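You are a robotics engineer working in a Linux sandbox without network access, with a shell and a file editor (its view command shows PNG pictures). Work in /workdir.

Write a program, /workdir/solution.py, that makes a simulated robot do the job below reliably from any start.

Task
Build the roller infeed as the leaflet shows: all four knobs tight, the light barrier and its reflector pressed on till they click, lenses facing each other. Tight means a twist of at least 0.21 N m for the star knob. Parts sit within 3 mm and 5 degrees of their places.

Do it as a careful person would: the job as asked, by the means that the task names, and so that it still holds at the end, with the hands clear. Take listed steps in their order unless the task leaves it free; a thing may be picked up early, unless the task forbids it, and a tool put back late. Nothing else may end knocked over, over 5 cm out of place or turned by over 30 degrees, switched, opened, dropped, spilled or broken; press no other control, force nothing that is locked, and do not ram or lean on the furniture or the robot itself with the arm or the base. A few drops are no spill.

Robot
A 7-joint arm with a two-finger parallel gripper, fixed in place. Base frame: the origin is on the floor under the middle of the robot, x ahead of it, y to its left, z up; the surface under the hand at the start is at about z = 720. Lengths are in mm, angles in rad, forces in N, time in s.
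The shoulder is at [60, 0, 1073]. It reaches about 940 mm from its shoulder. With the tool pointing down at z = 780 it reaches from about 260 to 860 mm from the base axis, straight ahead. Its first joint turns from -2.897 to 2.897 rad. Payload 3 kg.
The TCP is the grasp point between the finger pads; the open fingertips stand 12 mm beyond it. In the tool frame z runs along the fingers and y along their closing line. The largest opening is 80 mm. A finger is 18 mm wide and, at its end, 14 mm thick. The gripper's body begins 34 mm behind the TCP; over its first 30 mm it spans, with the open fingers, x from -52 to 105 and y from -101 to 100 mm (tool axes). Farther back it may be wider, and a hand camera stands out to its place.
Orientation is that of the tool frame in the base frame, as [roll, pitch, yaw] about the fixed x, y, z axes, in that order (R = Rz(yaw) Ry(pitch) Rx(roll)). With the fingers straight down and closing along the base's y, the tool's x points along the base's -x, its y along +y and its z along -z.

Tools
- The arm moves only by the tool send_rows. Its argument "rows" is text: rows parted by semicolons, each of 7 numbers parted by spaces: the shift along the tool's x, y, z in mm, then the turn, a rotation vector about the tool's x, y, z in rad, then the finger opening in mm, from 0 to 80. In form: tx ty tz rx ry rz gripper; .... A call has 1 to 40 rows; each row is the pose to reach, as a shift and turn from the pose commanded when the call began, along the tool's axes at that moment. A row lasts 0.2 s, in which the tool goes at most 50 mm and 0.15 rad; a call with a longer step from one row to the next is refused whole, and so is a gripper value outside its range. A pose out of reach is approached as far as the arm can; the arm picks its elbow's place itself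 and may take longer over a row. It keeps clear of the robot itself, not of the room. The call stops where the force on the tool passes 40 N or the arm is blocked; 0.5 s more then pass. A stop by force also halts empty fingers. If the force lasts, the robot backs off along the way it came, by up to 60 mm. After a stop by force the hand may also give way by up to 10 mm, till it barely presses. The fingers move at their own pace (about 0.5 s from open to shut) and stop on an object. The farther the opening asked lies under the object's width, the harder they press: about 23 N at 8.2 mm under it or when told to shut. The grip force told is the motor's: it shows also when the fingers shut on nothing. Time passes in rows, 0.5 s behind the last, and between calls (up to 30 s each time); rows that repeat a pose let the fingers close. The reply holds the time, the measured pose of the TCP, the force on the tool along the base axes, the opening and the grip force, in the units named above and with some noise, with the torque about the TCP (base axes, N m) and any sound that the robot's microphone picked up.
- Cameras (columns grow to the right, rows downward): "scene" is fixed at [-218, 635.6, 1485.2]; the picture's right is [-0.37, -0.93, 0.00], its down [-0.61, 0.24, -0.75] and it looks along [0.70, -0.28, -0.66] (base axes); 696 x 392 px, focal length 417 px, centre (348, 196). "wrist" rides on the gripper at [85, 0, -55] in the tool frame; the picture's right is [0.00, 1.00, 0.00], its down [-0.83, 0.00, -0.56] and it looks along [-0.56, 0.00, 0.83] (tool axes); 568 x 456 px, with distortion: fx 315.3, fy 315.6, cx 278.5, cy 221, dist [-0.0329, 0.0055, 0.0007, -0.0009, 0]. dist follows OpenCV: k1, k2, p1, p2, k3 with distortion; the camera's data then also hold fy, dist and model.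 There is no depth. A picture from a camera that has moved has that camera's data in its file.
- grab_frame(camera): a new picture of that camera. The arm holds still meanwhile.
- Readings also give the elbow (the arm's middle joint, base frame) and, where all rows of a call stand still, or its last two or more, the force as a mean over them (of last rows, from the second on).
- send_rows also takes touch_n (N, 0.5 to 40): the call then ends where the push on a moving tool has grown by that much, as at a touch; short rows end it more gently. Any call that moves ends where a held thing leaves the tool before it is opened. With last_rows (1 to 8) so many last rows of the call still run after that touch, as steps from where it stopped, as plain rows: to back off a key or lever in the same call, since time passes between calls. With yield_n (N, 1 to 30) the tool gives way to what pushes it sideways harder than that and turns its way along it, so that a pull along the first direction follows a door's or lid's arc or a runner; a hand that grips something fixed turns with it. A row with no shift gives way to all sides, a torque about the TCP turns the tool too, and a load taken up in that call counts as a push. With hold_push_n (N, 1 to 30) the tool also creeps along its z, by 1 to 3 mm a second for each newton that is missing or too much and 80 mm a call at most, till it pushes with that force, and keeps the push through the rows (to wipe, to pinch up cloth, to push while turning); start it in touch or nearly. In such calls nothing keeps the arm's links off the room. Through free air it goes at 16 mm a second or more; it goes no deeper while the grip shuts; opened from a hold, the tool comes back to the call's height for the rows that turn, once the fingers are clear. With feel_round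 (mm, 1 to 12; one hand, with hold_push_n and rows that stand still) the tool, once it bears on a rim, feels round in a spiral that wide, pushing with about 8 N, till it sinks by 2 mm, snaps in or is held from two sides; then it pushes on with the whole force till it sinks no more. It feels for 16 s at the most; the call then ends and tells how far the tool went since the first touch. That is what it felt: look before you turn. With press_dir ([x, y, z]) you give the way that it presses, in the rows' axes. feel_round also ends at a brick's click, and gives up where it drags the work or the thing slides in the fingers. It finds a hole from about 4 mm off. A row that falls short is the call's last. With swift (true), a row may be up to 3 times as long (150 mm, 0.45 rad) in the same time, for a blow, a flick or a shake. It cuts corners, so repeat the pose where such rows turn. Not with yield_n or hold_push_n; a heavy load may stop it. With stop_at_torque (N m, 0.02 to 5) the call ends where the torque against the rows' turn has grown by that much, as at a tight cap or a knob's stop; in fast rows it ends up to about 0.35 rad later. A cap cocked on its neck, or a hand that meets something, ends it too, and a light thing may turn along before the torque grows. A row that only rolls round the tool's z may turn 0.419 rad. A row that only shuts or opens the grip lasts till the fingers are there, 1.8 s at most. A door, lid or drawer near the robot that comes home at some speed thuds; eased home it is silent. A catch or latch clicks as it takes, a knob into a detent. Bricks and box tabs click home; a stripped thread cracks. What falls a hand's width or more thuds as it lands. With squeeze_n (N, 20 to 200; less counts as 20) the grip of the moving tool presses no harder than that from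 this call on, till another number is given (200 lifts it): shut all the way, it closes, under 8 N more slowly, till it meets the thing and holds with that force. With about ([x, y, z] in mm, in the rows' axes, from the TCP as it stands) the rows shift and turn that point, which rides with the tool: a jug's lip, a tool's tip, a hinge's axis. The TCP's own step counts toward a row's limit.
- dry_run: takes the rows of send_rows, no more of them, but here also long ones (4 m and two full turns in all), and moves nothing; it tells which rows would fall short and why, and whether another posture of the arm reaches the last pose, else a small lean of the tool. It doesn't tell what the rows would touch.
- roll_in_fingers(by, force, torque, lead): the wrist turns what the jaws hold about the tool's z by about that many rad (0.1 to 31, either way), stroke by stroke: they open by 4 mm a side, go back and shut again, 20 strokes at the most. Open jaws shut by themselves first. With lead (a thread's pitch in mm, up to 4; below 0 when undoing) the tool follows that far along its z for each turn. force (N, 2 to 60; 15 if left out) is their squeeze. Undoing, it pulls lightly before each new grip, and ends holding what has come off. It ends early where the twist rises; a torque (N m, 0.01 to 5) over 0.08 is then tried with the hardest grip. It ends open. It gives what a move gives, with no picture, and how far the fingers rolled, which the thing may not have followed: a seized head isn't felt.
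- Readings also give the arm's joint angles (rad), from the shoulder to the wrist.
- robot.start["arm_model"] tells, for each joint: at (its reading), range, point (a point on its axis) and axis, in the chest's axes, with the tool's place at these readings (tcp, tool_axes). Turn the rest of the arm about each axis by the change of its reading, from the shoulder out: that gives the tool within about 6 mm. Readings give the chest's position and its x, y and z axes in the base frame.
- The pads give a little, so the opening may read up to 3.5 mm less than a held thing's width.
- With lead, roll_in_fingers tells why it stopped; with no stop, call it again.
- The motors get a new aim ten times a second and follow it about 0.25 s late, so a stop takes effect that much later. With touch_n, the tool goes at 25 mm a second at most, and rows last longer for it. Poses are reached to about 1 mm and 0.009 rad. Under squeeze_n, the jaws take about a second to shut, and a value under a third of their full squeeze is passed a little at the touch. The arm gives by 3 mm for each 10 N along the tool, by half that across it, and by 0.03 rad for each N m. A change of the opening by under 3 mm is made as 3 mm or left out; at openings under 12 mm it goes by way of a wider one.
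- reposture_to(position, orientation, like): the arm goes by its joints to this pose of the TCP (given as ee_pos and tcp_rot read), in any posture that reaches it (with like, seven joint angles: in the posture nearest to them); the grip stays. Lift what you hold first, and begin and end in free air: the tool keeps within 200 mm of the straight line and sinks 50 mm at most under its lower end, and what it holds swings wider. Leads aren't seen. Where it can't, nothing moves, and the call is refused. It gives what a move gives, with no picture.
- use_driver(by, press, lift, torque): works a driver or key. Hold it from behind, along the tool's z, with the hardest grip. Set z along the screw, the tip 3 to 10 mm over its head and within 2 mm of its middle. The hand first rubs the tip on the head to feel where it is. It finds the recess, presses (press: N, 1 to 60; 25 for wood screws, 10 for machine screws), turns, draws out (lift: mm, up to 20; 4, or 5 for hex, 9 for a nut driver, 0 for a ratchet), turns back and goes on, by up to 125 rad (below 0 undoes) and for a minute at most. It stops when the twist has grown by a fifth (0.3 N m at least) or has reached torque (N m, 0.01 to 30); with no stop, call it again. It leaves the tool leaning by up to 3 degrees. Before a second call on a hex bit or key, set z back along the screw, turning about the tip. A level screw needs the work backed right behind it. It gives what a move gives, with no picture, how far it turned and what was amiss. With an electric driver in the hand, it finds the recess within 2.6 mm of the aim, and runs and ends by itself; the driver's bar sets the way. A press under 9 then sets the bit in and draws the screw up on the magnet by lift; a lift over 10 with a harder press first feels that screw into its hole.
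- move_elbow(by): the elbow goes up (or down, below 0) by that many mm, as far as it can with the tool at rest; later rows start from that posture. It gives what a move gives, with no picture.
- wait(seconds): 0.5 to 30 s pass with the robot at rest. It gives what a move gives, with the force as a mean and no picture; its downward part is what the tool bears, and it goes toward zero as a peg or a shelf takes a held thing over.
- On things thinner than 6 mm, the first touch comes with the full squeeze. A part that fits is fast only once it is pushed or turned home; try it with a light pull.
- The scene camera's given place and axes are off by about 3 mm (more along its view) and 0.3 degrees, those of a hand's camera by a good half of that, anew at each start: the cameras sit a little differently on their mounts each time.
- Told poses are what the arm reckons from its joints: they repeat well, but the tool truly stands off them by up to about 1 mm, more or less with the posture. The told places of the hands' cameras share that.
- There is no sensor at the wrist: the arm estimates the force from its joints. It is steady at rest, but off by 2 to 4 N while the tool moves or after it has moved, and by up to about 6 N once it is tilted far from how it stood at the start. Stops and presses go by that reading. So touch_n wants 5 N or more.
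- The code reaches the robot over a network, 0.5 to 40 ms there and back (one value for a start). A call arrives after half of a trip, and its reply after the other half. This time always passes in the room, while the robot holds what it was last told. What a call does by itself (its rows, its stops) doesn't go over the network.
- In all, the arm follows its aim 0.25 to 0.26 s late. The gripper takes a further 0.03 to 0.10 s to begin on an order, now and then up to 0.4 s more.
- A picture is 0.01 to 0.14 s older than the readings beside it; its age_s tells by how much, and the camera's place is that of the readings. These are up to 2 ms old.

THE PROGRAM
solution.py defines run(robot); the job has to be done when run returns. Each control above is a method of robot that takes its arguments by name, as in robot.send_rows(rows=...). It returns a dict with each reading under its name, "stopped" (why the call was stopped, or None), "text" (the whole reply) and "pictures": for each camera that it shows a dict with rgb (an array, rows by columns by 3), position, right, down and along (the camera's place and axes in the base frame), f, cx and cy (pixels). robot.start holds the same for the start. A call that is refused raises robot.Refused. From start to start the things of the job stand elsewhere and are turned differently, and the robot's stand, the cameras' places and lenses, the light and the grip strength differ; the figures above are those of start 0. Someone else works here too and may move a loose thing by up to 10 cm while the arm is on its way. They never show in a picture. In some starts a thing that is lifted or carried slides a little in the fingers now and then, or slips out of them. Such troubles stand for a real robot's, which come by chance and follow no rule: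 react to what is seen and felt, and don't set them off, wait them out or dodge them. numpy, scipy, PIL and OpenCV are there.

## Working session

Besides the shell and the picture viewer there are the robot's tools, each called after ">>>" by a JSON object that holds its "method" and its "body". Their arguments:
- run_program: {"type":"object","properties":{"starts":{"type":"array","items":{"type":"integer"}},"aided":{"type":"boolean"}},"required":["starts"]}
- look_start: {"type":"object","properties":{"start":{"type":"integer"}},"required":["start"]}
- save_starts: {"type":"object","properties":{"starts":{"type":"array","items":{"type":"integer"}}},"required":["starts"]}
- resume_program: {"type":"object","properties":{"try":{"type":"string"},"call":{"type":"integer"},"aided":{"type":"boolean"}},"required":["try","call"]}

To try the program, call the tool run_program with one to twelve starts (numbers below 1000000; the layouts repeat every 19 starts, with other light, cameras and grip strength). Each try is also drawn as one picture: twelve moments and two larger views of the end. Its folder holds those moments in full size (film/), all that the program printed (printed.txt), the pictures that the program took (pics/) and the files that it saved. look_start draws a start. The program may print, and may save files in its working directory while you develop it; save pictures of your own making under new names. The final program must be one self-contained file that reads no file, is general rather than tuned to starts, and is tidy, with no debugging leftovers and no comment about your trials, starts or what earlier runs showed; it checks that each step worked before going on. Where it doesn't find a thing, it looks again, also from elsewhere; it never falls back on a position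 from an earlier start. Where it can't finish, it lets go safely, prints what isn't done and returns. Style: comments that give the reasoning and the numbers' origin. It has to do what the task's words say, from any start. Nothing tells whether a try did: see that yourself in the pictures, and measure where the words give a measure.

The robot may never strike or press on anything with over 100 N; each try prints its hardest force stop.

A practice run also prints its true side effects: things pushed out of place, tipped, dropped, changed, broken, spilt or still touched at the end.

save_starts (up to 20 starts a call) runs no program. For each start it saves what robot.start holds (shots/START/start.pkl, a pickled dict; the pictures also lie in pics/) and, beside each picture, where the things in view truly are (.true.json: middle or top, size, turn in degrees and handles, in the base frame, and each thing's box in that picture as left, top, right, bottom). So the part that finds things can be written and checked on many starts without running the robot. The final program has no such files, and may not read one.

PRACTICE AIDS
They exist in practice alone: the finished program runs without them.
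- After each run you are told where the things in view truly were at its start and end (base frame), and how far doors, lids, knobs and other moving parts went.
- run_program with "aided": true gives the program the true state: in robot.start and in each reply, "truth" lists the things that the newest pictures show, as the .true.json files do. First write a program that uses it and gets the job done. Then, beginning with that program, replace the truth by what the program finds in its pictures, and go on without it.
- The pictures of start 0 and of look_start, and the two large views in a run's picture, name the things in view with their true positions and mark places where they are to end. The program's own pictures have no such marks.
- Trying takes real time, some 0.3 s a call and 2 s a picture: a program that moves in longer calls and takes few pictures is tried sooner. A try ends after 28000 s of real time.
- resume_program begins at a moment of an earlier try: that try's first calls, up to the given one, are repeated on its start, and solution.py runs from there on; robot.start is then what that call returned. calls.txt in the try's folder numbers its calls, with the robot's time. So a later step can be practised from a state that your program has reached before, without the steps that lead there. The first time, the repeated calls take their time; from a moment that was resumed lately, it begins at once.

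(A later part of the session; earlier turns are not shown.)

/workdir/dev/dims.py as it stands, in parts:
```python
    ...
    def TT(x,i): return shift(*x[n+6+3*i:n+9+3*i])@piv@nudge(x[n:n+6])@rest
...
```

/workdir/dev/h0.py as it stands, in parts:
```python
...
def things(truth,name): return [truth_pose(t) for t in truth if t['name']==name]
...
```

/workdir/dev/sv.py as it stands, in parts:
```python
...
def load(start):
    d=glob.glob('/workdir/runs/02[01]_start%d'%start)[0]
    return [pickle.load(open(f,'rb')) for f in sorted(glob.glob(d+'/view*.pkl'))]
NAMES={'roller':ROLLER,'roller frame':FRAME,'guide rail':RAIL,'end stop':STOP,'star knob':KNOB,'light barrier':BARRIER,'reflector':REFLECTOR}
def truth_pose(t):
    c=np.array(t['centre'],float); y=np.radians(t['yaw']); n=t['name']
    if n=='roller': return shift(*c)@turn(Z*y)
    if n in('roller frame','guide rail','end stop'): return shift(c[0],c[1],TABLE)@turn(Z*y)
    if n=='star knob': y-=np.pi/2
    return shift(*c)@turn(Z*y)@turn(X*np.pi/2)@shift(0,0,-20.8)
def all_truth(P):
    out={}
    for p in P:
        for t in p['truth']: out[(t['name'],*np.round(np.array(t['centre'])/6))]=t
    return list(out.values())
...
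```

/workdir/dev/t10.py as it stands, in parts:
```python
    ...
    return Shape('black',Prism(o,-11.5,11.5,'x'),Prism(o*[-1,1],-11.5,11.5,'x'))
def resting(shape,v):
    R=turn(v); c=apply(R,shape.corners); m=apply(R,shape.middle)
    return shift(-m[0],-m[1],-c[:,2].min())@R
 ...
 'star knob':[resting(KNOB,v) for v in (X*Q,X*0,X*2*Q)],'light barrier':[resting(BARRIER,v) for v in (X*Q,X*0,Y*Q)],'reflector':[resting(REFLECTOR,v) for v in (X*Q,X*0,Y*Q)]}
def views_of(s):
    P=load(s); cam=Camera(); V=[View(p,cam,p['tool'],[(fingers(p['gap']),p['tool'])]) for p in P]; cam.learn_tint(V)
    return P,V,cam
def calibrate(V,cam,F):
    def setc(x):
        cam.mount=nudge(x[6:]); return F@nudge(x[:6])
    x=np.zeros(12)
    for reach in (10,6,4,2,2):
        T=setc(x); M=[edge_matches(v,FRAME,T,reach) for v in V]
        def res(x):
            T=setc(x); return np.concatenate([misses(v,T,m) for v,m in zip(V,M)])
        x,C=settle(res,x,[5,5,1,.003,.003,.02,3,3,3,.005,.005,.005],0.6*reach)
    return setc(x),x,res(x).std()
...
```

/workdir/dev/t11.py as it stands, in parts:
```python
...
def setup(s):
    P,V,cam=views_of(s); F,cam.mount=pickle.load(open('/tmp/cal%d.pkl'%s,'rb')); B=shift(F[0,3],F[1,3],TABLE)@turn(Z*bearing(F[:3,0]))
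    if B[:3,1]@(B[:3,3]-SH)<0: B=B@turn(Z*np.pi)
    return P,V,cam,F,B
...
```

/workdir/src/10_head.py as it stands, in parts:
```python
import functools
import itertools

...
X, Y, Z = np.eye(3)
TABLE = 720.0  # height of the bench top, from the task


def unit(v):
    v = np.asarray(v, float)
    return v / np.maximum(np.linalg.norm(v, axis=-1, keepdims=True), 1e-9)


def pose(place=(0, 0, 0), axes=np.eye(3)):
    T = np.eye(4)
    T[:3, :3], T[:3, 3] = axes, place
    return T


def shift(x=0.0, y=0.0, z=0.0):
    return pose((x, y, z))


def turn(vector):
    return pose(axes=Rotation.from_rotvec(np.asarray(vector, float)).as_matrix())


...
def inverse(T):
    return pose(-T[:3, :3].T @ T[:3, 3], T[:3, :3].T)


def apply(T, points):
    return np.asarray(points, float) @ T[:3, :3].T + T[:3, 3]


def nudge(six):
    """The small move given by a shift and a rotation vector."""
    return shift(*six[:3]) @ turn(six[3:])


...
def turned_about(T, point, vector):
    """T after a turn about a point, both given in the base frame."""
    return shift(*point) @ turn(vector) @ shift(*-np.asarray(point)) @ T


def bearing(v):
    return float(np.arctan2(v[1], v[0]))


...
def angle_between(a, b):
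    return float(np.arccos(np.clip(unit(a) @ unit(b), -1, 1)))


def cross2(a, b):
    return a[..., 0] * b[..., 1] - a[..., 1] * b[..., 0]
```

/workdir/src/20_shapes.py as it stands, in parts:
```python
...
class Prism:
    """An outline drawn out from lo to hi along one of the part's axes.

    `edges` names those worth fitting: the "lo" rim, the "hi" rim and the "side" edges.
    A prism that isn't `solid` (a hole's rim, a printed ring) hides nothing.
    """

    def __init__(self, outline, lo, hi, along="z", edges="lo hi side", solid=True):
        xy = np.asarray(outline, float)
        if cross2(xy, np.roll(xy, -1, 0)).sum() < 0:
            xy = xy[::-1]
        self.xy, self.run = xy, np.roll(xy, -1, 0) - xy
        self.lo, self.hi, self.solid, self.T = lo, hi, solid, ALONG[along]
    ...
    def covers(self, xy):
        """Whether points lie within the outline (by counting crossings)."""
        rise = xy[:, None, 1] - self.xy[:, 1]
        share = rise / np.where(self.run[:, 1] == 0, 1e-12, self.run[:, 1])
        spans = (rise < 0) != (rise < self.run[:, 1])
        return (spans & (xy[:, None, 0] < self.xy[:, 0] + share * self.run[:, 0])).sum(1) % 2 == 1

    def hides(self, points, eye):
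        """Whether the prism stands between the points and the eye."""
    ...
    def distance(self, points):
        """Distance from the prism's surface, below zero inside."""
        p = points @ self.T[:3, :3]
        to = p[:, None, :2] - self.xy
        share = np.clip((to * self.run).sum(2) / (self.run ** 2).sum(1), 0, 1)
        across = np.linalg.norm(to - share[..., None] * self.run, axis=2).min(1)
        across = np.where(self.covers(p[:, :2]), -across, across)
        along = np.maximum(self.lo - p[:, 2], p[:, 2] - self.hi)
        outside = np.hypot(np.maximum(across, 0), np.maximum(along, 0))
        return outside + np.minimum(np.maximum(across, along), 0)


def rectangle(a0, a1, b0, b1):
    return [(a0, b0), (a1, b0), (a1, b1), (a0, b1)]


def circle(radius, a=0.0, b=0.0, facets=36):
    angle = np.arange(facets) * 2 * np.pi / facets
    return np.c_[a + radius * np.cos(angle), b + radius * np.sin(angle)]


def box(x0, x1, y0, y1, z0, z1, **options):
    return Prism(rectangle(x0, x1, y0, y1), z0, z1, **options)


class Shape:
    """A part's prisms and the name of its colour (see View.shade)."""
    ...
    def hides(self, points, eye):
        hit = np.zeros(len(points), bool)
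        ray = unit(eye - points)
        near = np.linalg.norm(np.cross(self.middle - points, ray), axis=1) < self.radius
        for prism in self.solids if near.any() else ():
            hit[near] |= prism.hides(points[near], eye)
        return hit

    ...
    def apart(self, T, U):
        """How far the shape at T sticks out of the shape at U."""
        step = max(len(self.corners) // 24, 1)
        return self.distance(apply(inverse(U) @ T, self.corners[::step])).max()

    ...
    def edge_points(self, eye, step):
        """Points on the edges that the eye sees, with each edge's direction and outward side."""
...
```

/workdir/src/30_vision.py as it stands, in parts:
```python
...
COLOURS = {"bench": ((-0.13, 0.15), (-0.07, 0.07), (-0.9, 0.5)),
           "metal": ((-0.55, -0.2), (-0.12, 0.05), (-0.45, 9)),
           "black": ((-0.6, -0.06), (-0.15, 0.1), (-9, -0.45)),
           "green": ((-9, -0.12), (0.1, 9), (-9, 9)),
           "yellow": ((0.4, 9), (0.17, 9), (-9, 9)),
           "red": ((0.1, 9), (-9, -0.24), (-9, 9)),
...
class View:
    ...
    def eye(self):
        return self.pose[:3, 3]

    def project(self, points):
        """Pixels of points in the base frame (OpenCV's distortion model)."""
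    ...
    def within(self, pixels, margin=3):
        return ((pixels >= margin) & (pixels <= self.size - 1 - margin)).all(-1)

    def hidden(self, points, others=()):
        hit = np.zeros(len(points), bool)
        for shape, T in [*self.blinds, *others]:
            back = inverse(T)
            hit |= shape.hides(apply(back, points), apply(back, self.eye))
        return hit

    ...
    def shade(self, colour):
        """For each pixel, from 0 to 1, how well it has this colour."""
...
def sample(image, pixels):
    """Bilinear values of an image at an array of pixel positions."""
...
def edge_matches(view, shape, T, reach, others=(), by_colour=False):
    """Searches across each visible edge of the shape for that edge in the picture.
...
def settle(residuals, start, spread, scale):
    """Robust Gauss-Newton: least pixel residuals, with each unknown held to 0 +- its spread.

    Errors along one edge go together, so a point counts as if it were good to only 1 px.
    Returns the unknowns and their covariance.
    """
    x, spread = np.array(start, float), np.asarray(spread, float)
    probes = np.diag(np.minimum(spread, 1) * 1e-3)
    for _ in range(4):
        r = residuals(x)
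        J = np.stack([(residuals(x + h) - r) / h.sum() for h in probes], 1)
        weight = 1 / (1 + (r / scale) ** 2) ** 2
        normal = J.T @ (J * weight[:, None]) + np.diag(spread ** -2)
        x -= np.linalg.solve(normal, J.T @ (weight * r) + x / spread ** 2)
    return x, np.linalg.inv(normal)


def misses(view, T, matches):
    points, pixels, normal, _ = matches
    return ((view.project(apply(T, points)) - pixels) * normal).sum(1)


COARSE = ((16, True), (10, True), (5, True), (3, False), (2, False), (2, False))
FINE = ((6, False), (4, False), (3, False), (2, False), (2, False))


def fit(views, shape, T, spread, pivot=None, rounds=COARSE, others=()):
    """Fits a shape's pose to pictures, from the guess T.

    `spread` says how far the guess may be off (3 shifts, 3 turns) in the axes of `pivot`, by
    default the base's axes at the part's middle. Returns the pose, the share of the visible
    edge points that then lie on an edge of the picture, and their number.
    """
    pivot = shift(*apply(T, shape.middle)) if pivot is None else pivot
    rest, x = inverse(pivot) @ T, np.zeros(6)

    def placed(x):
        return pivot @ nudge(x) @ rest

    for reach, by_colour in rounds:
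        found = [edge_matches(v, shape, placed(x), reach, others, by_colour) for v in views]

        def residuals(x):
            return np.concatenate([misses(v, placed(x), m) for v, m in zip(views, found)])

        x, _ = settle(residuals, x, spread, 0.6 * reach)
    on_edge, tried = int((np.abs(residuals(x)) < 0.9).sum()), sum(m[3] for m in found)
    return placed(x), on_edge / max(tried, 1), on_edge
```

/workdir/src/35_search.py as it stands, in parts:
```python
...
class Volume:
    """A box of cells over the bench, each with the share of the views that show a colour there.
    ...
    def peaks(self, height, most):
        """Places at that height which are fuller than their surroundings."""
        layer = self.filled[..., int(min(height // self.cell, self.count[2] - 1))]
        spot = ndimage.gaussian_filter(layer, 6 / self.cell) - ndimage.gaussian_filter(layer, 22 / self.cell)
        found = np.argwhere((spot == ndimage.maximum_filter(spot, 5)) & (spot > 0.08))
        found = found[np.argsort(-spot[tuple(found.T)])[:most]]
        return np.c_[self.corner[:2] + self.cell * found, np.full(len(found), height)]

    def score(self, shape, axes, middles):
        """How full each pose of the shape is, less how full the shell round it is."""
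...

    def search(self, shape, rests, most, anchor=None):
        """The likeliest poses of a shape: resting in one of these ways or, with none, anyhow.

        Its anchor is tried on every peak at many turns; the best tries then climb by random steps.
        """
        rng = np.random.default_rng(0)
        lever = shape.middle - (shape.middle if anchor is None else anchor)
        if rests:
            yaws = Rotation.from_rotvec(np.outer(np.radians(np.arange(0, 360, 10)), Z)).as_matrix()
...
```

```bash
cd /workdir; cat runs/015*/printed.txt | cut -c1-420 | tail -22; echo; cat runs/016*/printed.txt | cut -c1-500 | tail -22; echo; cat runs/019*/printed.txt | cut -c1-330 | tail -12; cat dev/m5.py | cut -c1-240
```

```text
grip p [650.0, 427.7, 807.8] F [-1.5, -0.7, 3.7] T [-0.51, 0.17, -0.32] gap 30.0 41.0 stop None
0.0075 [(-45.0, [574.0, 394.0, 748.0]), (-1.0, [652.0, 427.0, 791.0])]
0 rot -0.004 tq 0.06 gap 30.0 [(-45.0, [574.0, 394.0, 748.0]), (-1.0, [652.0, 427.0, 791.0])] []
1 rot -0.012 tq -0.04 gap 30.0 [(-45.0, [574.0, 394.0, 748.0]), (-1.0, [652.0, 427.0, 791.0])] []
2 rot -0.021 tq 0.00 gap 30.0 [(-45.0, [574.0, 394.0, 748.0]), (-2.0, [652.0, 427.0, 791.0])] []
3 rot -0.031 tq -0.02 gap 30.0 [(-45.0, [574.0, 394.0, 748.0]), (-2.0, [652.0, 427.0, 791.0])] []
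4 rot -0.045 tq 0.01 gap 30.0 [(-45.0, [574.0, 394.0, 748.0]), (-3.0, [652.0, 427.0, 791.0])] []
5 rot -0.054 tq 0.04 gap 30.0 [(-45.0, [574.0, 394.0, 748.0]), (-3.0, [652.0, 426.0, 791.0])] []
6 rot -0.089 tq 0.11 gap 30.0 [(-45.0, [574.0, 394.0, 748.0]), (-5.0, [652.0, 426.0, 791.0])] []
7 rot -0.129 tq 0.05 gap 30.0 [(-45.0, [574.0, 394.0, 748.0]), (-7.0, [652.0, 426.0, 791.0])] []
8 rot -0.169 tq 0.15 gap 30.0 [(-45.0, [574.0, 394.0, 748.0]), (-9.0, [652.0, 426.0, 791.0])] []
9 rot -0.207 tq 0.08 gap 30.0 [(-45.0, [574.0, 394.0, 748.0]), (-11.0, [652.0, 426.0, 791.0])] []
10 rot -0.246 tq 0.12 gap 30.0 [(-45.0, [574.0, 394.0, 748.0]), (-13.0, [652.0, 426.0, 791.0])] []
11 rot -0.286 tq 0.18 gap 30.0 [(-45.0, [574.0, 394.0, 748.0]), (-15.0, [652.0, 426.0, 791.0])] []
12 rot -0.322 tq 0.22 gap 30.0 [(-45.0, [574.0, 394.0, 748.0]), (-17.0, [652.0, 426.0, 791.0])] []
13 rot -0.361 tq 0.28 gap 30.0 [(-45.0, [574.0, 394.0, 748.0]), (-19.0, [652.0, 426.0, 791.0])] []
0.5 0]] fingers rolled: 6.004 strokes: 3 [(-45.0, [573.0, 394.0, 748.0]), (-22.0, [651.0, 425.0, 791.0])]
0.8 0]] fingers rolled: 6.004 strokes: 5 [(-45.0, [573.0, 393.0, 748.0]), (-24.0, [651.0, 424.0, 791.0])]
1.2 0]] fingers rolled: 6.004 strokes: 3 [(-46.0, [573.0, 393.0, 748.0]), (-26.0, [651.0, 424.0, 791.0])]
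2.0 0]] fingers rolled: 1.815 strokes: 5 stopped: it turns too hard, or the strokes slip, at about 0.88 N m [(-46.0, [573.0, 393.0, 748.0]), (-24.0, [651.0, 424.0, 791.0])]

rot -0.052 tq 0.017 sd 0.163 gap 30.0 [-45.0, -3.0] [1.0, 0.5, -1.3]
rot -0.114 tq 0.124 sd 0.117 gap 30.0 [-45.0, -6.0] [6.0, 3.7, 1.5]
rot -0.171 tq 0.100 sd 0.077 gap 30.0 [-45.0, -9.0] [-3.8, -2.7, 2.9]
rot -0.227 tq 0.152 sd 0.042 gap 30.0 [-45.0, -12.0] [2.9, 0.3, 0.0]
rot -0.290 tq 0.103 sd 0.054 gap 30.0 [-45.0, -15.0] [-2.4, -1.1, 3.3]
rot -0.349 tq 0.168 sd 0.061 gap 30.0 [-45.0, -19.0] [1.5, -2.3, 2.5]
rot -0.402 tq 0.134 sd 0.119 gap 30.0 [-45.0, -21.0] [1.1, -4.7, 2.2]
rot -0.430 tq 0.189 sd 0.048 gap 30.0 [-45.0, -23.0] [5.1, 0.7, 0.4]
rot -0.458 tq 0.208 sd 0.120 gap 30.4 [-45.0, -24.0] [6.4, -0.1, -0.6]
rot -0.491 tq 0.214 sd 0.102 gap 30.4 [-45.0, -25.0] [-1.0, -4.2, 3.1]
rot -0.522 tq 0.155 sd 0.105 gap 30.4 [-45.0, -26.0] [6.5, 0.5, 0.0]
rot -0.554 tq 0.165 sd 0.083 gap 30.4 [-45.0, -26.0] [4.4, -1.2, 0.5]
rot -0.585 tq 0.114 sd 0.048 gap 30.4 [-45.0, -27.0] [-0.6, -2.8, 1.0]
rot -0.585 tq 0.146 sd 0.086 gap 30.4 [-45.0, -26.0] [-3.3, -3.6, 2.2]
rot -0.550 tq 0.152 sd 0.092 gap 30.4 [-45.0, -26.0] [-1.4, -1.5, 1.1]
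rot -0.524 tq 0.171 sd 0.105 gap 30.4 [-45.0, -26.0] [-2.0, -4.8, 2.4]
rot -0.489 tq 0.011 sd 0.085 gap 30.0 [-45.0, -26.0] [-1.7, -1.7, 3.9]
rot -0.463 tq -0.101 sd 0.100 gap 30.0 [-45.0, -26.0] [-3.8, -1.1, 3.3]
rot -0.438 tq -0.089 sd 0.111 gap 30.0 [-45.0, -25.0] [-4.5, -1.1, 5.0]
rot -0.413 tq -0.286 sd 0.140 gap 30.0 [-45.0, -24.0] [4.8, 3.1, 1.0]
rot -0.376 tq -0.209 sd 0.117 gap 30.0 [-45.0, -22.0] [1.8, 1.5, -0.8]
open -0.041 sd 0.006

err [-0.648 -0.218 14.979 -0.003 -0.003  0.003]
touch p [713.2, 368.0, 809.5] F [-0.1, 0.1, -1.2] T [0.09, -0.12, 0.02] gap 25.5 40.7 stop stopped in row 5: the force on the tool changed by as much as was asked; the commanded pose now lies on the row's line, as far along as the tool got
err [-0.294  0.252  9.179 -0.002 -0.001  0.005]
[('reflector', [713.0, 367.0, 796.0], -45.0, 1)]
push p [714.3, 368.0, 800.5] F [2.4, -0.1, 0.3] T [0.04, 0.16, -0.09] gap 25.5 40.3 stop stopped in row 3: it sank and bears again, or is held from two sides; the commanded pose is now the measured one

heard: snap
stops so far: 1, the hardest at 42 N
stopped in row 3: it sank and bears again, or is held from two sides; the commanded pose is now the measured one
err [0.303 1.316 0.18  0.006 0.004 0.001]
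[('reflector', [713.0, 367.0, 787.0], -45.0, 0)]
rel p [714.2, 367.9, 800.5] F [6.2, 2.2, -9.9] T [0.09, 0.0, -0.09] gap 25.5 40.6 stop None
def run(robot):
    a=Arm(robot); tr=robot.start['truth']
    F=calibrate(a,things(tr,'roller frame')[0])
    for T,side in zip(things(tr,'guide rail')[::-1],(1,-1)):
        G=best_heading(a,T,[shift(0,-13.9,20)@down(h) for h in (0,np.pi)])
        H=pick(a,RAIL,T,G,16,z=110)
        goal=shift(-39,74*side,46)@turn(Z*(0 if side>0 else np.pi))
        H,F2=align(a,RAIL,H,F,goal,14,z=110)
        a.line(shift(0,0,-5)@F2@goal@inverse(H),mm=3,touch_n=8); a.say('touch'); print('err',six_of(inverse(F2@goal)@a.tool@H))
        a.grip(16); a.line(shift(0,0,50)@a.aim,mm=15)
    T=T0('star knob',[574,104,734.5],-34)
    H=pick(a,KNOB,T,slant([0,4,35],0.55),46,spread=(2,2,.3,.03,.03,.06),z=120,up=30)
    S=stand(a,KNOB,H,np.array([480,230.]),np.radians(146))
    G=best_heading(a,S,[shift(0,0,38)@down(k*np.pi/5+np.pi/10) for k in range(10)])
    H=pick(a,KNOB,S,G,46,spread=(2,2,.3,.003,.003,.1),z=110,up=30); report(a.look(),'star knob')
    goal=shift(31.5,77,50); goal=goal@turn(Z*(0-bearing(-inverse(H)[:3,0])))
    others=[(RAIL,shift(-39,74,46))]
    H,F2=align(a,KNOB,H,F,goal,12,others,z=130)
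    a.line(shift(0,0,-1)@F2@goal@inverse(H),mm=2,touch_n=6); a.say('touch'); print('err',six_of(inverse(F2@goal)@a.tool@H)); report(a.look('on'),'star knob')
    pickle.dump((F,a.mount,H,F2@goal),open('state.pkl','wb'))
```

```bash
cd /workdir; cat runs/014*/printed.txt | sed 's/chest.*]] //; s/joint angles.*elbow//' | cut -c1-420; python - <<'E'
import pickle
s=pickle.load(open('/workdir/shots/0/start.pkl','rb')); print(s['arm_model']); print([k for k in s])
import numpy,scipy,cv2,sys; print(numpy.__version__,scipy.__version__,cv2.__version__,sys.version)
E
cat src/20_shapes.py | sed -n 70,125p
```

```text
clock: 172.0 ee_pos: [650.5, 426.0, 811.8] tcp_rot: [-3.126, 0.008, 1.812] force: [-0.4, 0.8, 1.9] mean force: [-0.38, 0.89, 1.92] ft_torque: [-0.08, -0.03, 0.03] finger_gap: 48.3 grip_force: 0.0 : [287.0, 195.0, 1204.9] fingers rolled: 16.232 strokes: 6
['mean force', 'fingers rolled', 'strokes']
[('roller frame', [574.0, 394.0, 748.0], -45.0, 0), ('star knob', [722.0, 63.0, 735.0], -27.0, 90), ('star knob', [784.0, 254.0, 735.0], 107.0, 90), ('star knob', [652.0, 427.0, 794.0], -5.0, 0), ('star knob', [735.0, 212.0, 735.0], 115.0, 90)]
clock: 233.0 ee_pos: [650.4, 426.9, 808.3] tcp_rot: [-3.142, 0.002, 1.801] force: [0.1, 0.9, 1.0] mean force: [0.12, 0.7, 1.14] ft_torque: [-0.14, 0.1, -0.01] finger_gap: 48.3 grip_force: 0.0 : [284.0, 198.0, 1205.0] fingers rolled: 15.708 strokes: 6
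['mean force', 'fingers rolled', 'strokes']
[('roller frame', [574.0, 394.0, 748.0], -45.0, 0), ('star knob', [722.0, 63.0, 735.0], -27.0, 90), ('star knob', [784.0, 254.0, 735.0], 107.0, 90), ('star knob', [649.0, 427.0, 791.0], 175.0, 0), ('star knob', [735.0, 212.0, 735.0], 115.0, 90)]
clock: 258.5 ee_pos: [650.0, 427.6, 808.1] tcp_rot: [3.14, 0.0, 2.822] force: [0.6, 0.4, 0.8] mean force: [0.43, 0.29, 0.84] ft_torque: [0.06, 0.15, -0.13] finger_gap: 48.3 grip_force: 0.0 : [300.1, 175.8, 1206.9] fingers rolled: 2.374 strokes: 3 stopped: the twist at the wrist rose to the torque asked for
['mean force', 'fingers rolled', 'strokes']
[('roller frame', [574.0, 394.0, 748.0], -45.0, 0), ('star knob', [722.0, 63.0, 735.0], -27.0, 90), ('star knob', [784.0, 254.0, 735.0], 107.0, 90), ('star knob', [652.0, 427.0, 791.0], -1.0, 0), ('star knob', [735.0, 212.0, 735.0], 115.0, 90)]
{'at': [0.2981, -0.24225, 0.00471, 2.57244, 0.0007, 0.81228, 0.30142], 'range': [[-2.86234, 2.86234], [-1.72788, 1.72788], [-2.86234, 2.86234], [0.10472, 3.03687], [-2.86234, 2.86234], [-0.57596, 3.12414], [-3.64774, 2.07694]], 'point': [[60.0, 0.0, 0.0], [60.0, 0.0, 0.0], [-12.5, -22.3, 306.8], [64.0, 1.6, 326.6], [384.1, 101.3, 122.0], [384.1, 101.3, 122.0], [468.1, 127.4, 15.0]], 'axis': [[0.0, 0.0, 1.0], [-0.2937, 0.9559, 0.0], [-0.2294, -0.0705, 0.9708], [-0.298, 0.9546, -0.0011], [0.6926, 0.2154, -0.6885], [-0.2975, 0.9547, -0.0006], [-0.0006, -0.0008, -1.0]], 'slides': [False, False, False, False, False, False, False], 'tcp': [468.0, 127.3, -85.0], 'tool_axes': [[-1.0, -0.0007, 0.0006], [-0.0007, 1.0, -0.0008], [-0.0006, -0.0008, -1.0]]}
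['stopped', 'text', 'clock', 'ee_pos', 'tcp_rot', 'force', 'ft_torque', 'finger_gap', 'grip_force', 'joint angles', 'elbow', 'chest position', 'chest axes', 'pictures', 'arm_model']
2.3.5 1.16.1 4.12.0 3.13.15 (main, Aug  5 2026, 12:25:43) [GCC 15.3.0]


def circle(radius, a=0.0, b=0.0, facets=36):
    angle = np.arange(facets) * 2 * np.pi / facets
    return np.c_[a + radius * np.cos(angle), b + radius * np.sin(angle)]


def box(x0, x1, y0, y1, z0, z1, **options):
    return Prism(rectangle(x0, x1, y0, y1), z0, z1, **options)


class Shape:
    """A part's prisms and the name of its colour (see View.shade)."""

    def __init__(self, colour, *prisms):
        self.colour, self.prisms = colour, prisms
        self.solids = [p for p in prisms if p.solid]
        self.corners = np.vstack([np.r_[p.low, p.high] for p in self.solids])
        self.middle = (self.corners.min(0) + self.corners.max(0)) / 2
        self.radius = np.linalg.norm(self.corners - self.middle, axis=1).max()
        groups = [group for p in prisms for group in p.edges]
        self.edges = [np.concatenate(column) for column in zip(*groups)]

    def hides(self, points, eye):
        hit = np.zeros(len(points), bool)
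        ray = unit(eye - points)
        near = np.linalg.norm(np.cross(self.middle - points, ray), axis=1) < self.radius
        for prism in self.solids if near.any() else ():
            hit[near] |= prism.hides(points[near], eye)
        return hit

    def distance(self, points):
        return np.min([p.distance(points) for p in self.solids], axis=0)

    def apart(self, T, U):
        """How far the shape at T sticks out of the shape at U."""
        step = max(len(self.corners) // 24, 1)
        return self.distance(apply(inverse(U) @ T, self.corners[::step])).max()

    def probes(self):
        """Random points in the shape and in a shell round it, to compare with what is seen."""
        low, high = self.corners.min(0) - 9, self.corners.max(0) + 9
        points = np.random.default_rng(0).uniform(low, high, (6000, 3))
        distance = self.distance(points)
        return points[distance < -0.5][:70], points[(distance > 4) & (distance < 9)][:130]

    def edge_points(self, eye, step):
        """Points on the edges that the eye sees, with each edge's direction and outward side."""
        a, b, one, other, sharp = self.edges
        sees_one, sees_other = (((eye - a) * n).sum(1) > 0 for n in (one, other))
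        keep = (sees_one != sees_other) | (sees_one & sharp)
        a, run, out = a[keep], (b - a)[keep], unit(one + other)[keep]
        # Even spacing along all the edges, end to end.
        length = np.linalg.norm(run, axis=1)
        ends = np.cumsum(length)
```

```bash
cd /workdir; python - <<'E'
s=open('src/20_shapes.py').read()
s=s.replace('''    `edges` names those worth fitting: the "lo" rim, the "hi" rim and the "side" edges.
    A prism that isn't `solid` (a hole's rim, a printed ring) hides nothing.''','''    `edges` names those worth fitting: the "lo" rim, the "hi" rim and the "side" edges.
    A prism that isn't `solid` (a hole's rim) hides nothing.''')
s=s.replace('''        return outside + np.minimum(np.maximum(across, along), 0)
''','''        return outside + np.minimum(np.maximum(across, along), 0)

    def skin(self, pitch):
        """Points all over the surface, no farther apart than the pitch."""
        rim = np.vstack([spaced(a, a + run, pitch)[:-1] for a, run in zip(self.xy, self.run)])
        cap = np.array(list(itertools.product(*(spaced(a.min(), a.max(), pitch) for a in self.xy.T))))
        cap = cap[self.covers(cap)]
        layers = [*((rim, h) for h in spaced(self.lo, self.hi, pitch)), (cap, self.lo), (cap, self.hi)]
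        return apply(self.T, np.vstack([np.c_[xy, np.full(len(xy), h)] for xy, h in layers]))
''')
a=s.index('class Shape:'); b=s.index('    def hides(self, points, eye):\n        hit = np.zeros')
s=s[:a]+'''class Shape:
    """A part's prisms and the name of its colour (see COLOURS)."""

    def __init__(self, colour, *prisms, middle=None):
        self.colour = colour
        self.solids = [p for p in prisms if p.solid]
        self.corners = np.vstack([np.r_[p.low, p.high] for p in self.solids])
        self.middle = (self.corners.min(0) + self.corners.max(0)) / 2 if middle is None else np.array(middle)
        self.radius = np.linalg.norm(self.corners - self.middle, axis=1).max()
        groups = [group for p in prisms for group in p.edges]
        self.edges = [np.concatenate(column) for column in zip(*groups)]

'''+s[b:]
a=s.index('    def apart('); b=s.index('    def edge_points(')
s=s[:a]+'''    def apart(self, T, U):
        """How far the shape at T sticks out of the shape at U."""
        return self.distance(apply(inverse(U) @ T, self.corners[::len(self.corners) // 48 + 1])).max()

    def overlaps(self, T, other, U):
        """Whether the shape at T shares a good part of its bulk with another at U."""
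        return (other.distance(apply(inverse(U) @ T, self.probes[0])) < 0.5).mean() > 0.12

    @functools.cache
    def skin(self, pitch):
        return np.vstack([p.skin(pitch) for p in self.solids])

    @functools.cached_property
    def probes(self):
        """Random points in the shape and in a shell round it, to compare with what is seen."""
        low, high = self.corners.min(0) - 8, self.corners.max(0) + 8
        points = np.random.default_rng(0).uniform(low, high, (6000, 3))
        distance = self.distance(points)
        return points[distance < -0.5][:80], points[(distance > 3) & (distance < 8)][:160]

'''+s[b:]
open('src/20_shapes.py','w').write(s)
h=open('src/10_head.py').read()
h=h.replace('''def cross2(a, b):''','''def spaced(a, b, pitch):
    """Even steps from a to b, both included, none longer than the pitch."""
    return np.linspace(a, b, int(np.ceil(np.linalg.norm(np.subtract(b, a)) / pitch)) + 1)


def level(T):
    """The pose on the bench top under T, with T's heading."""
    return shift(T[0, 3], T[1, 3], TABLE) @ turn(Z * bearing(T[:3, 0]))


def cross2(a, b):''')
h=h.replace("import functools\n","import collections\nimport functools\n")
h=h.replace("TABLE = 720.0  # height of the bench top, from the task\n","QUARTER, HALF = np.pi / 2, np.pi  # of a turn\nTABLE = 720.0  # height of the bench top, from the task\nSHOULDER = np.array([60.0, 0.0, 1073.0])  # from the task\n")
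open('src/10_head.py','w').write(h)
E
cat > src/25_parts.py <<'E'
# ---------------------------------------------------------------------------
# The kit. Its sizes come from fitting these shapes to close wrist pictures;
# where each part goes is what the leaflet shows.
# ---------------------------------------------------------------------------

# The frame: origin on the bench under its middle, x toward the end stop, -y the label's side.
BEAM_TOP = 46.0
SLOTS = -133.0 + 47.0 * np.arange(6)
GROOVE = 141.0
STUDS = [(x, y) for y in (77.0, -77.0) for x in (-109.5, 31.5)]
PEG_X, PEG_Y = 118.0, 79.0  # the square peg is at -y, the flat one at +y
LENS_HEIGHT = 29.0  # over the foot of the light barrier and of the reflector


def frame_shape():
    inner, outer, end, notch_end = 58.1, 89.75, 154.85, 67.55
    beam = [(end, inner), (end, outer), (-end, outer), (-end, inner)]
    for x, half in [*((x, 4.75) for x in SLOTS), (GROOVE, 3.7)]:
        beam += [(x - half, inner), (x - half, notch_end), (x + half, notch_end), (x + half, inner)]
    beams = [Prism(np.array(beam) * [1, side], 0, BEAM_TOP, edges="hi") for side in (1, -1)]
    bars = [box(x - 15, x + 15, -inner, inner, 0, 10, edges="") for x in (-130, 0, 135)]
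    studs = [Prism(circle(3, x, y, 12), BEAM_TOP, BEAM_TOP + 10.5, edges="") for x, y in STUDS]
    pegs = [box(PEG_X - a, PEG_X + a, y - b, y + b, BEAM_TOP, BEAM_TOP + 11, edges="")
            for y, a, b in ((-PEG_Y, 4.6, 4.6), (PEG_Y, 9, 2.5))]
    return Shape("metal", *beams, *bars, *studs, *pegs)


FRAME = frame_shape()

# How a part can lie on the bench, and how often it must then be set down anew before the hand
# can take it the way that it is mounted.
Rest = collections.namedtuple("Rest", "pose stops")
# Where the TCP goes, the line along which the jaws close, the width there, and a cost for choosing it.
Pinch = collections.namedtuple("Pinch", "point across width cost")


class Kind:
    """A kind of part. Its own z points up once it is mounted.

    rests:  (rotation vector, stops) for each way to lie, and optionally the height of what it lies on
    twins:  rotation vectors that leave the part as it is
    alike:  more that leave only its outline as it is
    lean:   how far the tool may lean while it mounts the part
    rise:   how far over its seat the part is clear of the frame
    """

    def __init__(self, name, count, shape, rests, pinches, lean, rise, twins=(), alike=()):
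        self.name, self.count, self.shape, self.lean, self.rise = name, count, shape, lean, rise
        self.pinches = [Pinch(*p) for p in pinches]
        self.twins = [turned_about(np.eye(4), shape.middle, v) for v in (0 * Z, *twins)]
        self.alike = self.twins + [turned_about(np.eye(4), shape.middle, v) for v in alike]
        self.rests, self.looks = [], []
        for vector, stops, *raised in rests:
            T = turn(vector) @ shift(*-shape.middle)
            T = shift(z=sum(raised) - apply(T, shape.corners)[:, 2].min()) @ T
            if not raised:
                self.rests.append(Rest(T, stops))
            if not any(np.allclose((T @ a)[2], U[2]) for a in self.alike for U in self.looks):
                self.looks.append(T)

    def snapped(self, T):
        """The pose T made level, if it is nearly one of the ways to lie; and whether it is."""
        if self is ROLLER:  # its spin means nothing: take the one with x level
            across = unit(np.cross(T[:3, 1], Z))
            T = pose(T[:3, 3], np.c_[across, T[:3, 1], np.cross(across, T[:3, 1])])
        middle, best = apply(T, self.shape.middle), (1.0, T)
        for rest, a in itertools.product(self.looks, self.alike):
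            up = T[:3, :3] @ (rest @ a)[2, :3]
            tilt, drop = angle_between(up, Z), middle[2] - TABLE - apply(rest, self.shape.middle)[2]
            if np.hypot(tilt / 0.1, drop / 6) < best[0]:
                U = shift(z=-drop) @ turned_about(T, middle, unit(np.cross(up, Z)) * tilt)
                best = (np.hypot(tilt / 0.1, drop / 6), U)
        return best[1], best[0] < 1


def star_outline():
    angle = np.arange(40) * 2 * np.pi / 40
    return (14 + 2.5 * np.cos(5 * angle))[:, None] * np.c_[-np.sin(angle), np.cos(angle)]


def sensor_kind(name, colour, width, depth):
    """A box that looks along its +y and has its socket in its foot."""
    return Kind(name, 1, Shape(colour, box(-width / 2, width / 2, -depth / 2, depth / 2, 0, 41.5)),
                rests=[(0 * X, 0), *((QUARTER * v, 1) for v in (X, -X, Y, -Y)), (HALF * X, 2)],
                pinches=[((0, 0, z), across, w, cost + (z < 20))
                         for z in (33.5, 8) for across, w, cost in ((X, width, 0), (Y, depth, 0.5))],
                lean=0.03, rise=11, alike=HALF * np.eye(3))


# Origin at its middle, y along the axle. On their board the rollers lie 6 mm higher, and the
# fingertips clear its ribs with the TCP 4 mm over the axle.
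ROLLER = Kind("roller", 6,
              Shape("metal", Prism(circle(15), -54.4, 54.4, "y"), Prism(circle(3.9, facets=24), -66.4, 66.4, "y")),
              rests=[(0 * X, 0), (0 * X, 0, 6)],
              pinches=[((0, y, 4), X, 30, abs(y) / 40) for y in (0, 22, -22)],
              lean=0.6, rise=24, twins=[HALF * Z])
# The others have their origin under the middle of the face that they stand on when mounted.
STOP = Kind("end stop", 1,
            Shape("yellow", Prism([(8.9, 55.3), (2.9, 55.3), (2.9, 66), (-2.9, 66), (-2.9, 55.3), (-8.9, 55.3),
                                   (-8.9, -55.3), (-2.9, -55.3), (-2.9, -66), (2.9, -66), (2.9, -55.3),
                                   (8.9, -55.3)], 0, 65)),
            rests=[(0 * X, 0), (QUARTER * X, 1), (QUARTER * Y, 2)],
            pinches=[*(((0, y, z), X, 17.8, abs(y) / 60) for y in (0, 22, -22, 44, -44) for z in (53, 12)),
                     *(((0, y, 32.5), Z, 65, 1) for y in (0, 42, -42))],
            lean=0.6, rise=34, twins=HALF * np.eye(3))
# An angle along x with its upright flange at -y, and two holes for the studs.
RAIL = Kind("guide rail", 2,
            Shape("green", Prism([(-15.8, 0), (15.8, 0), (15.8, 4), (-12, 4), (-12, 28), (-15.8, 28)],
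                                 -109.6, 109.6, "x"),
                  *(Prism(circle(3.7, x, 3, 16), 0, 4, edges="hi", solid=False) for x in (-70.5, 70.5))),
            rests=[(0 * X, 0), (QUARTER * X, 9)],
            pinches=[((x, -13.9, 20), Y, 3.8, abs(x) / 40) for x in (0, 30, -30)],
            lean=0.45, rise=11)
# It lies on two lobes of its star, level or with its stem on the bench too. Jaws that close
# square to a lobe meet it evenly from both sides.
KNOB = Kind("star knob", 4,
            Shape("black", Prism(circle(7.6), 0, 12, edges="lo side"), Prism(circle(7.1), 12, 28.3, edges="side"),
                  Prism(star_outline(), 28.3, 41.5), middle=(0, 0, 20.75)),
            rests=[(0 * X, 0), (QUARTER * X, 1), ((QUARTER - 0.21) * X, 1), (HALF * X, 2)],
            pinches=[((0, 0, z), turn(Z * k * HALF / 5)[:3, 0], width, cost)
                     for z, width, cost in ((36.5, 31, 0), (8, 15.2, 1)) for k in range(5)],
            lean=0.03, rise=7, twins=[Z * k * 2 * HALF / 5 for k in range(1, 5)])
REFLECTOR = sensor_kind("reflector", "red", 25.7, 15.6)
BARRIER = sensor_kind("light barrier", "blue", 25.6, 19.8)
KINDS = (ROLLER, STOP, RAIL, KNOB, REFLECTOR, BARRIER)

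# The seats in the frame's axes, in the leaflet's order. The rails' flanges face the rollers, and
# the lenses face each other.
Seat = collections.namedtuple("Seat", "kind pose")
SEATS = [*(Seat(ROLLER, shift(x, 0, 37)) for x in SLOTS),
         Seat(STOP, shift(GROOVE, 0, 12)),
         Seat(RAIL, shift(-39, 74, BEAM_TOP)),
         Seat(RAIL, shift(-39, -74, BEAM_TOP) @ turn(HALF * Z)),
         *(Seat(KNOB, shift(x, y, BEAM_TOP + 4)) for x, y in STUDS),
         Seat(REFLECTOR, shift(PEG_X, PEG_Y, BEAM_TOP) @ turn(HALF * Z)),
         Seat(BARRIER, shift(PEG_X, -PEG_Y, BEAM_TOP))]


E
python - <<'E'
s=open('/workdir/src/35_search.py').read()
a=s.index('    def search(')
s=s[:a]+'''    def search(self, shape, rests, anchor=None):
        """Likely poses of a shape, the best first: lying in one of these ways or, with none, anyhow.

        Its anchor is tried on every peak at many turns; the best tries then climb by random steps.
        """
        rng = np.random.default_rng(0)
        lever = shape.middle - (shape.middle if anchor is None else anchor)
        if rests:
            yaws = Rotation.from_rotvec(np.outer(np.radians(np.arange(0, 360, 10)), Z)).as_matrix()
            tries = [(yaws @ rest[:3, :3], place, 6) for rest in rests
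                     for place in self.peaks(apply(rest, shape.middle - lever)[2], 80)]
        else:
            tries = [(Rotation.random(300, rng).as_matrix(), place, 12)
                     for height in range(10, self.cell * self.count[2], 10) for place in self.peaks(height, 8)]
        if not tries:
            return []
        starts = [(turns[k], place + turns[k] @ lever) for turns, place, keep in tries
                  for k in np.argsort(-self.score(shape, turns, place + turns @ lever))[:keep]]
        axes, middles = map(np.array, zip(*starts))
        scores = self.score(shape, axes, middles)
        free = np.array([1, 1, 0, 0, 0, 1] if rests else [1] * 6)
        for size in np.geomspace(8, 1.5, 40 if rests else 90):
            step = rng.normal(size=(len(axes), 6)) * size * free * (rng.random((len(axes), 6)) < 0.6)
            new_axes = Rotation.from_rotvec(step[:, 3:] / shape.radius).as_matrix() @ axes
            new = self.score(shape, new_axes, middles + step[:, :3])
            up = new > scores
            axes[up], middles[up], scores[up] = new_axes[up], (middles + step[:, :3])[up], new[up]
        return [self.origin @ pose(middles[k] - axes[k] @ shape.middle, axes[k])
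                for k in np.argsort(-scores) if scores[k] > 0.15]


def rivals(shape, poses, places, ways):
    """Sorts poses into groups that claim the same place, each with its few different attitudes."""
    groups = []
    for T in poses:
        group = next((g for g in groups if shape.overlaps(T, shape, g[0])), None)
        if group is None and len(groups) < places:
            groups.append([T])
        elif group is not None and len(group) < ways:
            moved = [shift(*apply(U, shape.middle) - apply(T, shape.middle)) @ T for U in group]
            if all(shape.apart(M, U) > 4.5 for M, U in zip(moved, group)):
                group.append(T)
    return groups


LYING = (8, 8, 2, 0.01, 0.01, 0.3)  # how far a guess may be off for a part on the bench
ANYHOW = (8, 8, 8, 0.3, 0.3, 0.3)
GOOD = 0.55  # true fits put 0.6 to 1.0 of their edge points on an edge, false ones under 0.5


def locate(views, kind, region, known, most, anyhow=False):
    """Up to so many poses of parts of this kind in the region, other than the known things."""
    shape = kind.shape
    volume = Volume(views, shape.colour, region, 3 if anyhow else 4, known)
    found = []
    for group in rivals(shape, volume.search(shape, None if anyhow else kind.looks), most + 3, 12 if anyhow else 6):
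        fits = [fit(views, shape, T, ANYHOW if anyhow else LYING, others=known) for T in group]
        fits = [f for f in fits if f.share > GOOD and f.count > 40 and coloured(views, shape, f.pose, known) > 0.5
                and not any(shape.overlaps(f.pose, *thing) for thing in known)]
        if fits:
            found.append(max(fits, key=lambda f: f.share))
    kept = []
    for f in sorted(found, key=lambda f: -f.share):
        if not any(shape.overlaps(f.pose, shape, other.pose) for other in kept):
            kept.append(f)
    return kept[:most]


def coloured(views, shape, T, others=()):
    """The share of the shape's visible bulk that has its colour in the pictures."""
    points, seen = apply(T, shape.probes[0]), [np.zeros(1)]
    for view in views:
        pixels = view.project(points)
        shown = view.within(pixels) & ~view.hidden(points, others)
        if shown.any():
            seen.append(sample(view.shade(shape.colour), pixels[shown]))
    return np.concatenate(seen).mean()


def locate_frame(views, region, cell):
    """The frame's best fit, or None. Its two ends differ only in the notches, so both are tried."""
    poses = Volume(views, FRAME.colour, region, cell).search(FRAME, [np.eye(4)], anchor=np.array([0, 74, 30]))

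    def best(guesses):
        return max((fit(views, FRAME, T, (15, 15, 1, 0.003, 0.003, 0.1), rounds=WIDE) for T in guesses),
                   key=lambda f: f.share * np.sqrt(f.count))

    if not poses:
        return None
    rough = best(T for group in rivals(FRAME, poses, 4, 3) for T in group).pose
    found = best(rough @ shift(x) @ turn(Z * a) for x in np.arange(-60, 61, 15) for a in (0, HALF))
    return found if found.share > GOOD and found.count > 60 else None


def calibrate(views, camera, frame):
    """Finds how the camera sits on its mount, together with the frame's pose, from views all round.

    The spreads are the task's: 3 mm and 0.3 degrees for a camera, 1 mm for the arm's height.
    """
    def placed(x):
        camera.mount = nudge(x[6:])
        return frame @ nudge(x[:6])

    x = np.zeros(12)
    for reach in (10, 6, 4, 2, 2):
        T = placed(x)
        found = [edge_matches(v, FRAME, T, reach) for v in views]

        def residuals(x):
            T = placed(x)
            return np.concatenate([misses(v, T, m) for v, m in zip(views, found)])

        x = settle(residuals, x, (5, 5, 1, 0.003, 0.003, 0.02, 3, 3, 3, 0.005, 0.005, 0.005), 0.6 * reach)
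    return placed(x)


def patch(view, T, centre, a, b, others):
    """Pixels of a small rectangle on a part's face, or None if the face is turned away or hidden."""
    steps = np.linspace(-1, 1, 5)
    points = apply(T, [centre + i * a + j * b for i in steps for j in steps])
    outward = T[:3, :3] @ unit(np.cross(a, b))
    pixels = view.project(points)
    facing = outward @ unit(view.eye - points[12])
    if facing > 0.35 and view.within(pixels).all() and not view.hidden(points + outward, others).any():
        return pixels
    return None


def marks_agree(view, kind, T, others):
    """Whether a picture bears out that a sensor's lens and socket are where this pose has them.

    The lens is the one spot that lacks the housing's colour. The socket is a shaded pit in its end.
    """
    depth, height = kind.shape.corners[:, 1:].max(0)
    for side, z in itertools.product((1, -1), (LENS_HEIGHT, height - LENS_HEIGHT)):
        pixels = patch(view, T, np.array([0, side * depth, z]), 4 * Z * side, 5 * X, others)
        if pixels is not None:
            if (sample(view.shade(kind.shape.colour), pixels).mean() < 0.5) != (side > 0 and z == LENS_HEIGHT):
                return False
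    for side, z in ((-1, 0), (1, height)):
        parts = [patch(view, T, np.array([0, y, z]), 3.5 * X * side, w * Y, others)
                 for y, w in ((0, 1.5), (depth - 2.2, 0.6), (2.2 - depth, 0.6))]
        if all(p is not None for p in parts):
            middle, *rim = (np.log(sample(view.rgb.max(2), p).mean() + 4) for p in parts)
            if (abs(middle - np.mean(rim)) > 0.12) != (side < 0):
                return False
    return True


'''
open('/workdir/src/35_search.py','w').write(s)
s=open('/workdir/src/30_vision.py').read()
s=s.replace('''    Returns the unknowns and their covariance.
''','').replace("    return x, np.linalg.inv(normal)\n","    return x\n").replace("x, _ = settle(","x = settle(")
s=s.replace('''COARSE = ((16, True), (10, True), (5, True), (3, False), (2, False), (2, False))
FINE = ((6, False), (4, False), (3, False), (2, False), (2, False))
''','''# The rounds of a fit: how many pixels each searches across an edge, and whether by colour alone.
COARSE = ((16, True), (10, True), (5, True), (3, False), (2, False), (2, False))
FINE = ((6, False), (4, False), (3, False), (2, False), (2, False))
WIDE = ((10, False), *FINE)
Fit = collections.namedtuple("Fit", "pose share count")
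''').replace("return placed(x), on_edge / max(tried, 1), on_edge","return Fit(placed(x), on_edge / max(tried, 1), on_edge)")
open('/workdir/src/30_vision.py','w').write(s)
E
cd dev; python - <<'E'
s=open('sv.py').read()
s=s.replace("NAMES={'roller':ROLLER,'roller frame':FRAME,'guide rail':RAIL,'end stop':STOP,'star knob':KNOB,'light barrier':BARRIER,'reflector':REFLECTOR}","NAMES={k.name:k for k in KINDS}")
open('sv.py','w').write(s)
s=open('t10.py').read()
a=s.index('def resting'); b=s.index('def views_of'); c=s.index('def calibrate')
open('t10.py','w').write(s[:a]+s[b:c])
E
cat > t15.py <<'E'
from t11 import *
for s in eval(sys.argv[1]):
    P,V,cam,F,B=setup(s); tr=all_truth(P); S=V[0:8:2]+V[8:12]; known=[(FRAME,F)]; out=[]; t0=time.time()
    for kind in KINDS:
        shape=kind.shape; TT=[truth_pose(t) for t in tr if t['name']==kind.name]
        R=locate(S,kind,(B@shift(40,-30,0),(1150,720,72)),known,kind.count+2); o=kind.name[-5:]+':'
        for f in R:
            T,lying=kind.snapped(f.pose); d=min(shape.apart(T,U) for U in TT)
            o+=' %s%.2f%s'%('' if d<3.5 else '?%.0f_'%d if d<25 else 'X',f.share,'' if lying else 'n')
        out.append(o+(' MISSING' if len(R)<kind.count else ''))
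    print(s,'%.0fs'%(time.time()-t0),' | '.join(out),flush=True)
E
export OMP_NUM_THREADS=1; python t15.py 'range(20,30)' > /tmp/a.txt & OMP_NUM_THREADS=1 python t15.py 'range(30,39)' > /tmp/b.txt; wait; cat /tmp/a.txt /tmp/b.txt
```

```text
20 36s oller: 0.80 ?6_0.77 0.76 ?6_0.73 ?6_0.72 ?7_0.70 X0.57 |  stop: 0.84 |  rail: 0.97 0.87 |  knob: 0.80 0.79 0.76 ?7_0.59 | ector: 0.93 | rrier: X0.56
21 36s oller: 0.85 0.83 ?6_0.82 0.81 0.81 0.79 X0.57 |  stop: 0.91 |  rail: 0.98 0.86 |  knob: X0.60 MISSING | ector: 0.98 | rrier: ?17_0.55
22 35s oller: ?6_0.77 ?6_0.76 0.76 ?6_0.76 0.75 ?7_0.75 |  stop: MISSING |  rail: 0.97 X0.65 |  knob: 0.87 0.86 0.84 0.84 | ector: 0.86 | rrier: MISSING
23 44s oller: 0.86 0.84 0.83 ?6_0.81 0.81 0.79 X0.56 |  stop: 0.93 |  rail: 0.93 0.91 |  knob: 0.88 0.87 MISSING | ector: 0.96 | rrier: ?16_0.58
24 46s oller: 0.81 0.81 0.79 0.78 ?7_0.75 0.69 |  stop: MISSING |  rail: 0.97 0.92 |  knob: 0.87 0.84 MISSING | ector: 0.90 | rrier: 0.88
25 50s oller: 0.80 0.79 0.79 0.79 ?4_0.78 0.76 |  stop: 0.90 |  rail: 0.88 X0.74 |  knob: 0.97 ?7_0.62 ?7_0.62 MISSING | ector: 0.94 | rrier: 0.96 X0.56
26 48s oller: 0.86 0.86 0.84 0.83 ?6_0.78 0.77 X0.61 X0.57 |  stop: 0.84 |  rail: 0.93 0.93 |  knob: 0.92 ?7_0.63 MISSING | ector: 0.76 | rrier: 0.95
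27 48s oller: ?6_0.82 0.82 ?5_0.81 0.80 ?6_0.78 0.76 X0.57 |  stop: 0.93 |  rail: 0.97 0.89 |  knob: 0.90 0.85 0.83 MISSING | ector: 0.90 | rrier: 0.93
28 43s oller: 0.82 ?6_0.79 ?6_0.78 ?6_0.77 0.76 ?6_0.71 |  stop: 0.85 |  rail: 0.97 0.92 |  knob: 0.87 0.86 0.79 ?7_0.57 | ector: 0.90 | rrier: MISSING
29 45s oller: 0.82 ?6_0.81 0.79 0.79 0.77 0.75 |  stop: 0.83 |  rail: 0.93 X0.63 |  knob: 0.89 0.84 MISSING | ector: 0.94 | rrier: 0.79 X0.62
30 37s oller: 0.83 0.82 0.82 0.77 ?6_0.77 ?6_0.74 |  stop: MISSING |  rail: 0.99 0.97 |  knob: 0.88 0.83 0.83 MISSING | ector: 0.88 | rrier: 0.92
31 33s oller: 0.80 0.79 0.78 0.77 0.77 ?6_0.76 |  stop: 0.85 |  rail: 0.92 MISSING |  knob: 0.76 ?7_0.56 MISSING | ector: 0.93 | rrier: MISSING
32 37s oller: 0.83 0.82 0.82 0.79 0.78 0.71 X0.61 |  stop: 0.84 |  rail: 0.96 ?7_0.65n |  knob: 0.90 0.85 ?8_0.69 ?7_0.58 | ector: 0.93 | rrier: 0.83
33 43s oller: 0.80 0.79 0.79 0.78 0.75 ?6_0.74 |  stop: MISSING |  rail: 0.90 0.85 |  knob: 0.87 ?7_0.67 ?7_0.58 MISSING | ector: 0.86 | rrier: MISSING
34 45s oller: 0.81 0.80 0.76 0.76 0.76 ?6_0.72 X0.57 |  stop: 0.95 |  rail: 0.94 X0.73 |  knob: 0.93 MISSING | ector: 0.91 | rrier: MISSING
35 49s oller: ?7_0.81 ?4_0.79 ?7_0.77 0.77 ?7_0.77 0.74 |  stop: 0.84 |  rail: 0.94 0.87 |  knob: 0.88 0.82 MISSING | ector: 0.83 | rrier: 0.88
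36 46s oller: 0.86 0.79 ?6_0.78 ?6_0.77 ?6_0.75 0.74 X0.56 |  stop: 0.80 |  rail: 0.93 X0.69 |  knob: 0.87 ?7_0.62 MISSING | ector: 0.83 | rrier: 0.91
37 45s oller: 0.83 0.80 ?6_0.79 0.77 ?7_0.73 ?6_0.72 X0.57 |  stop: 0.88 |  rail: 0.90 0.86 |  knob: 0.78 MISSING | ector: 0.80 | rrier: 0.82
38 47s oller: ?7_0.80 ?6_0.77 ?7_0.76 ?6_0.72 0.72 0.69 |  stop: 0.85 |  rail: 0.95 MISSING |  knob: 0.86 0.78 MISSING | ector: 0.91 | rrier: 0.93
```

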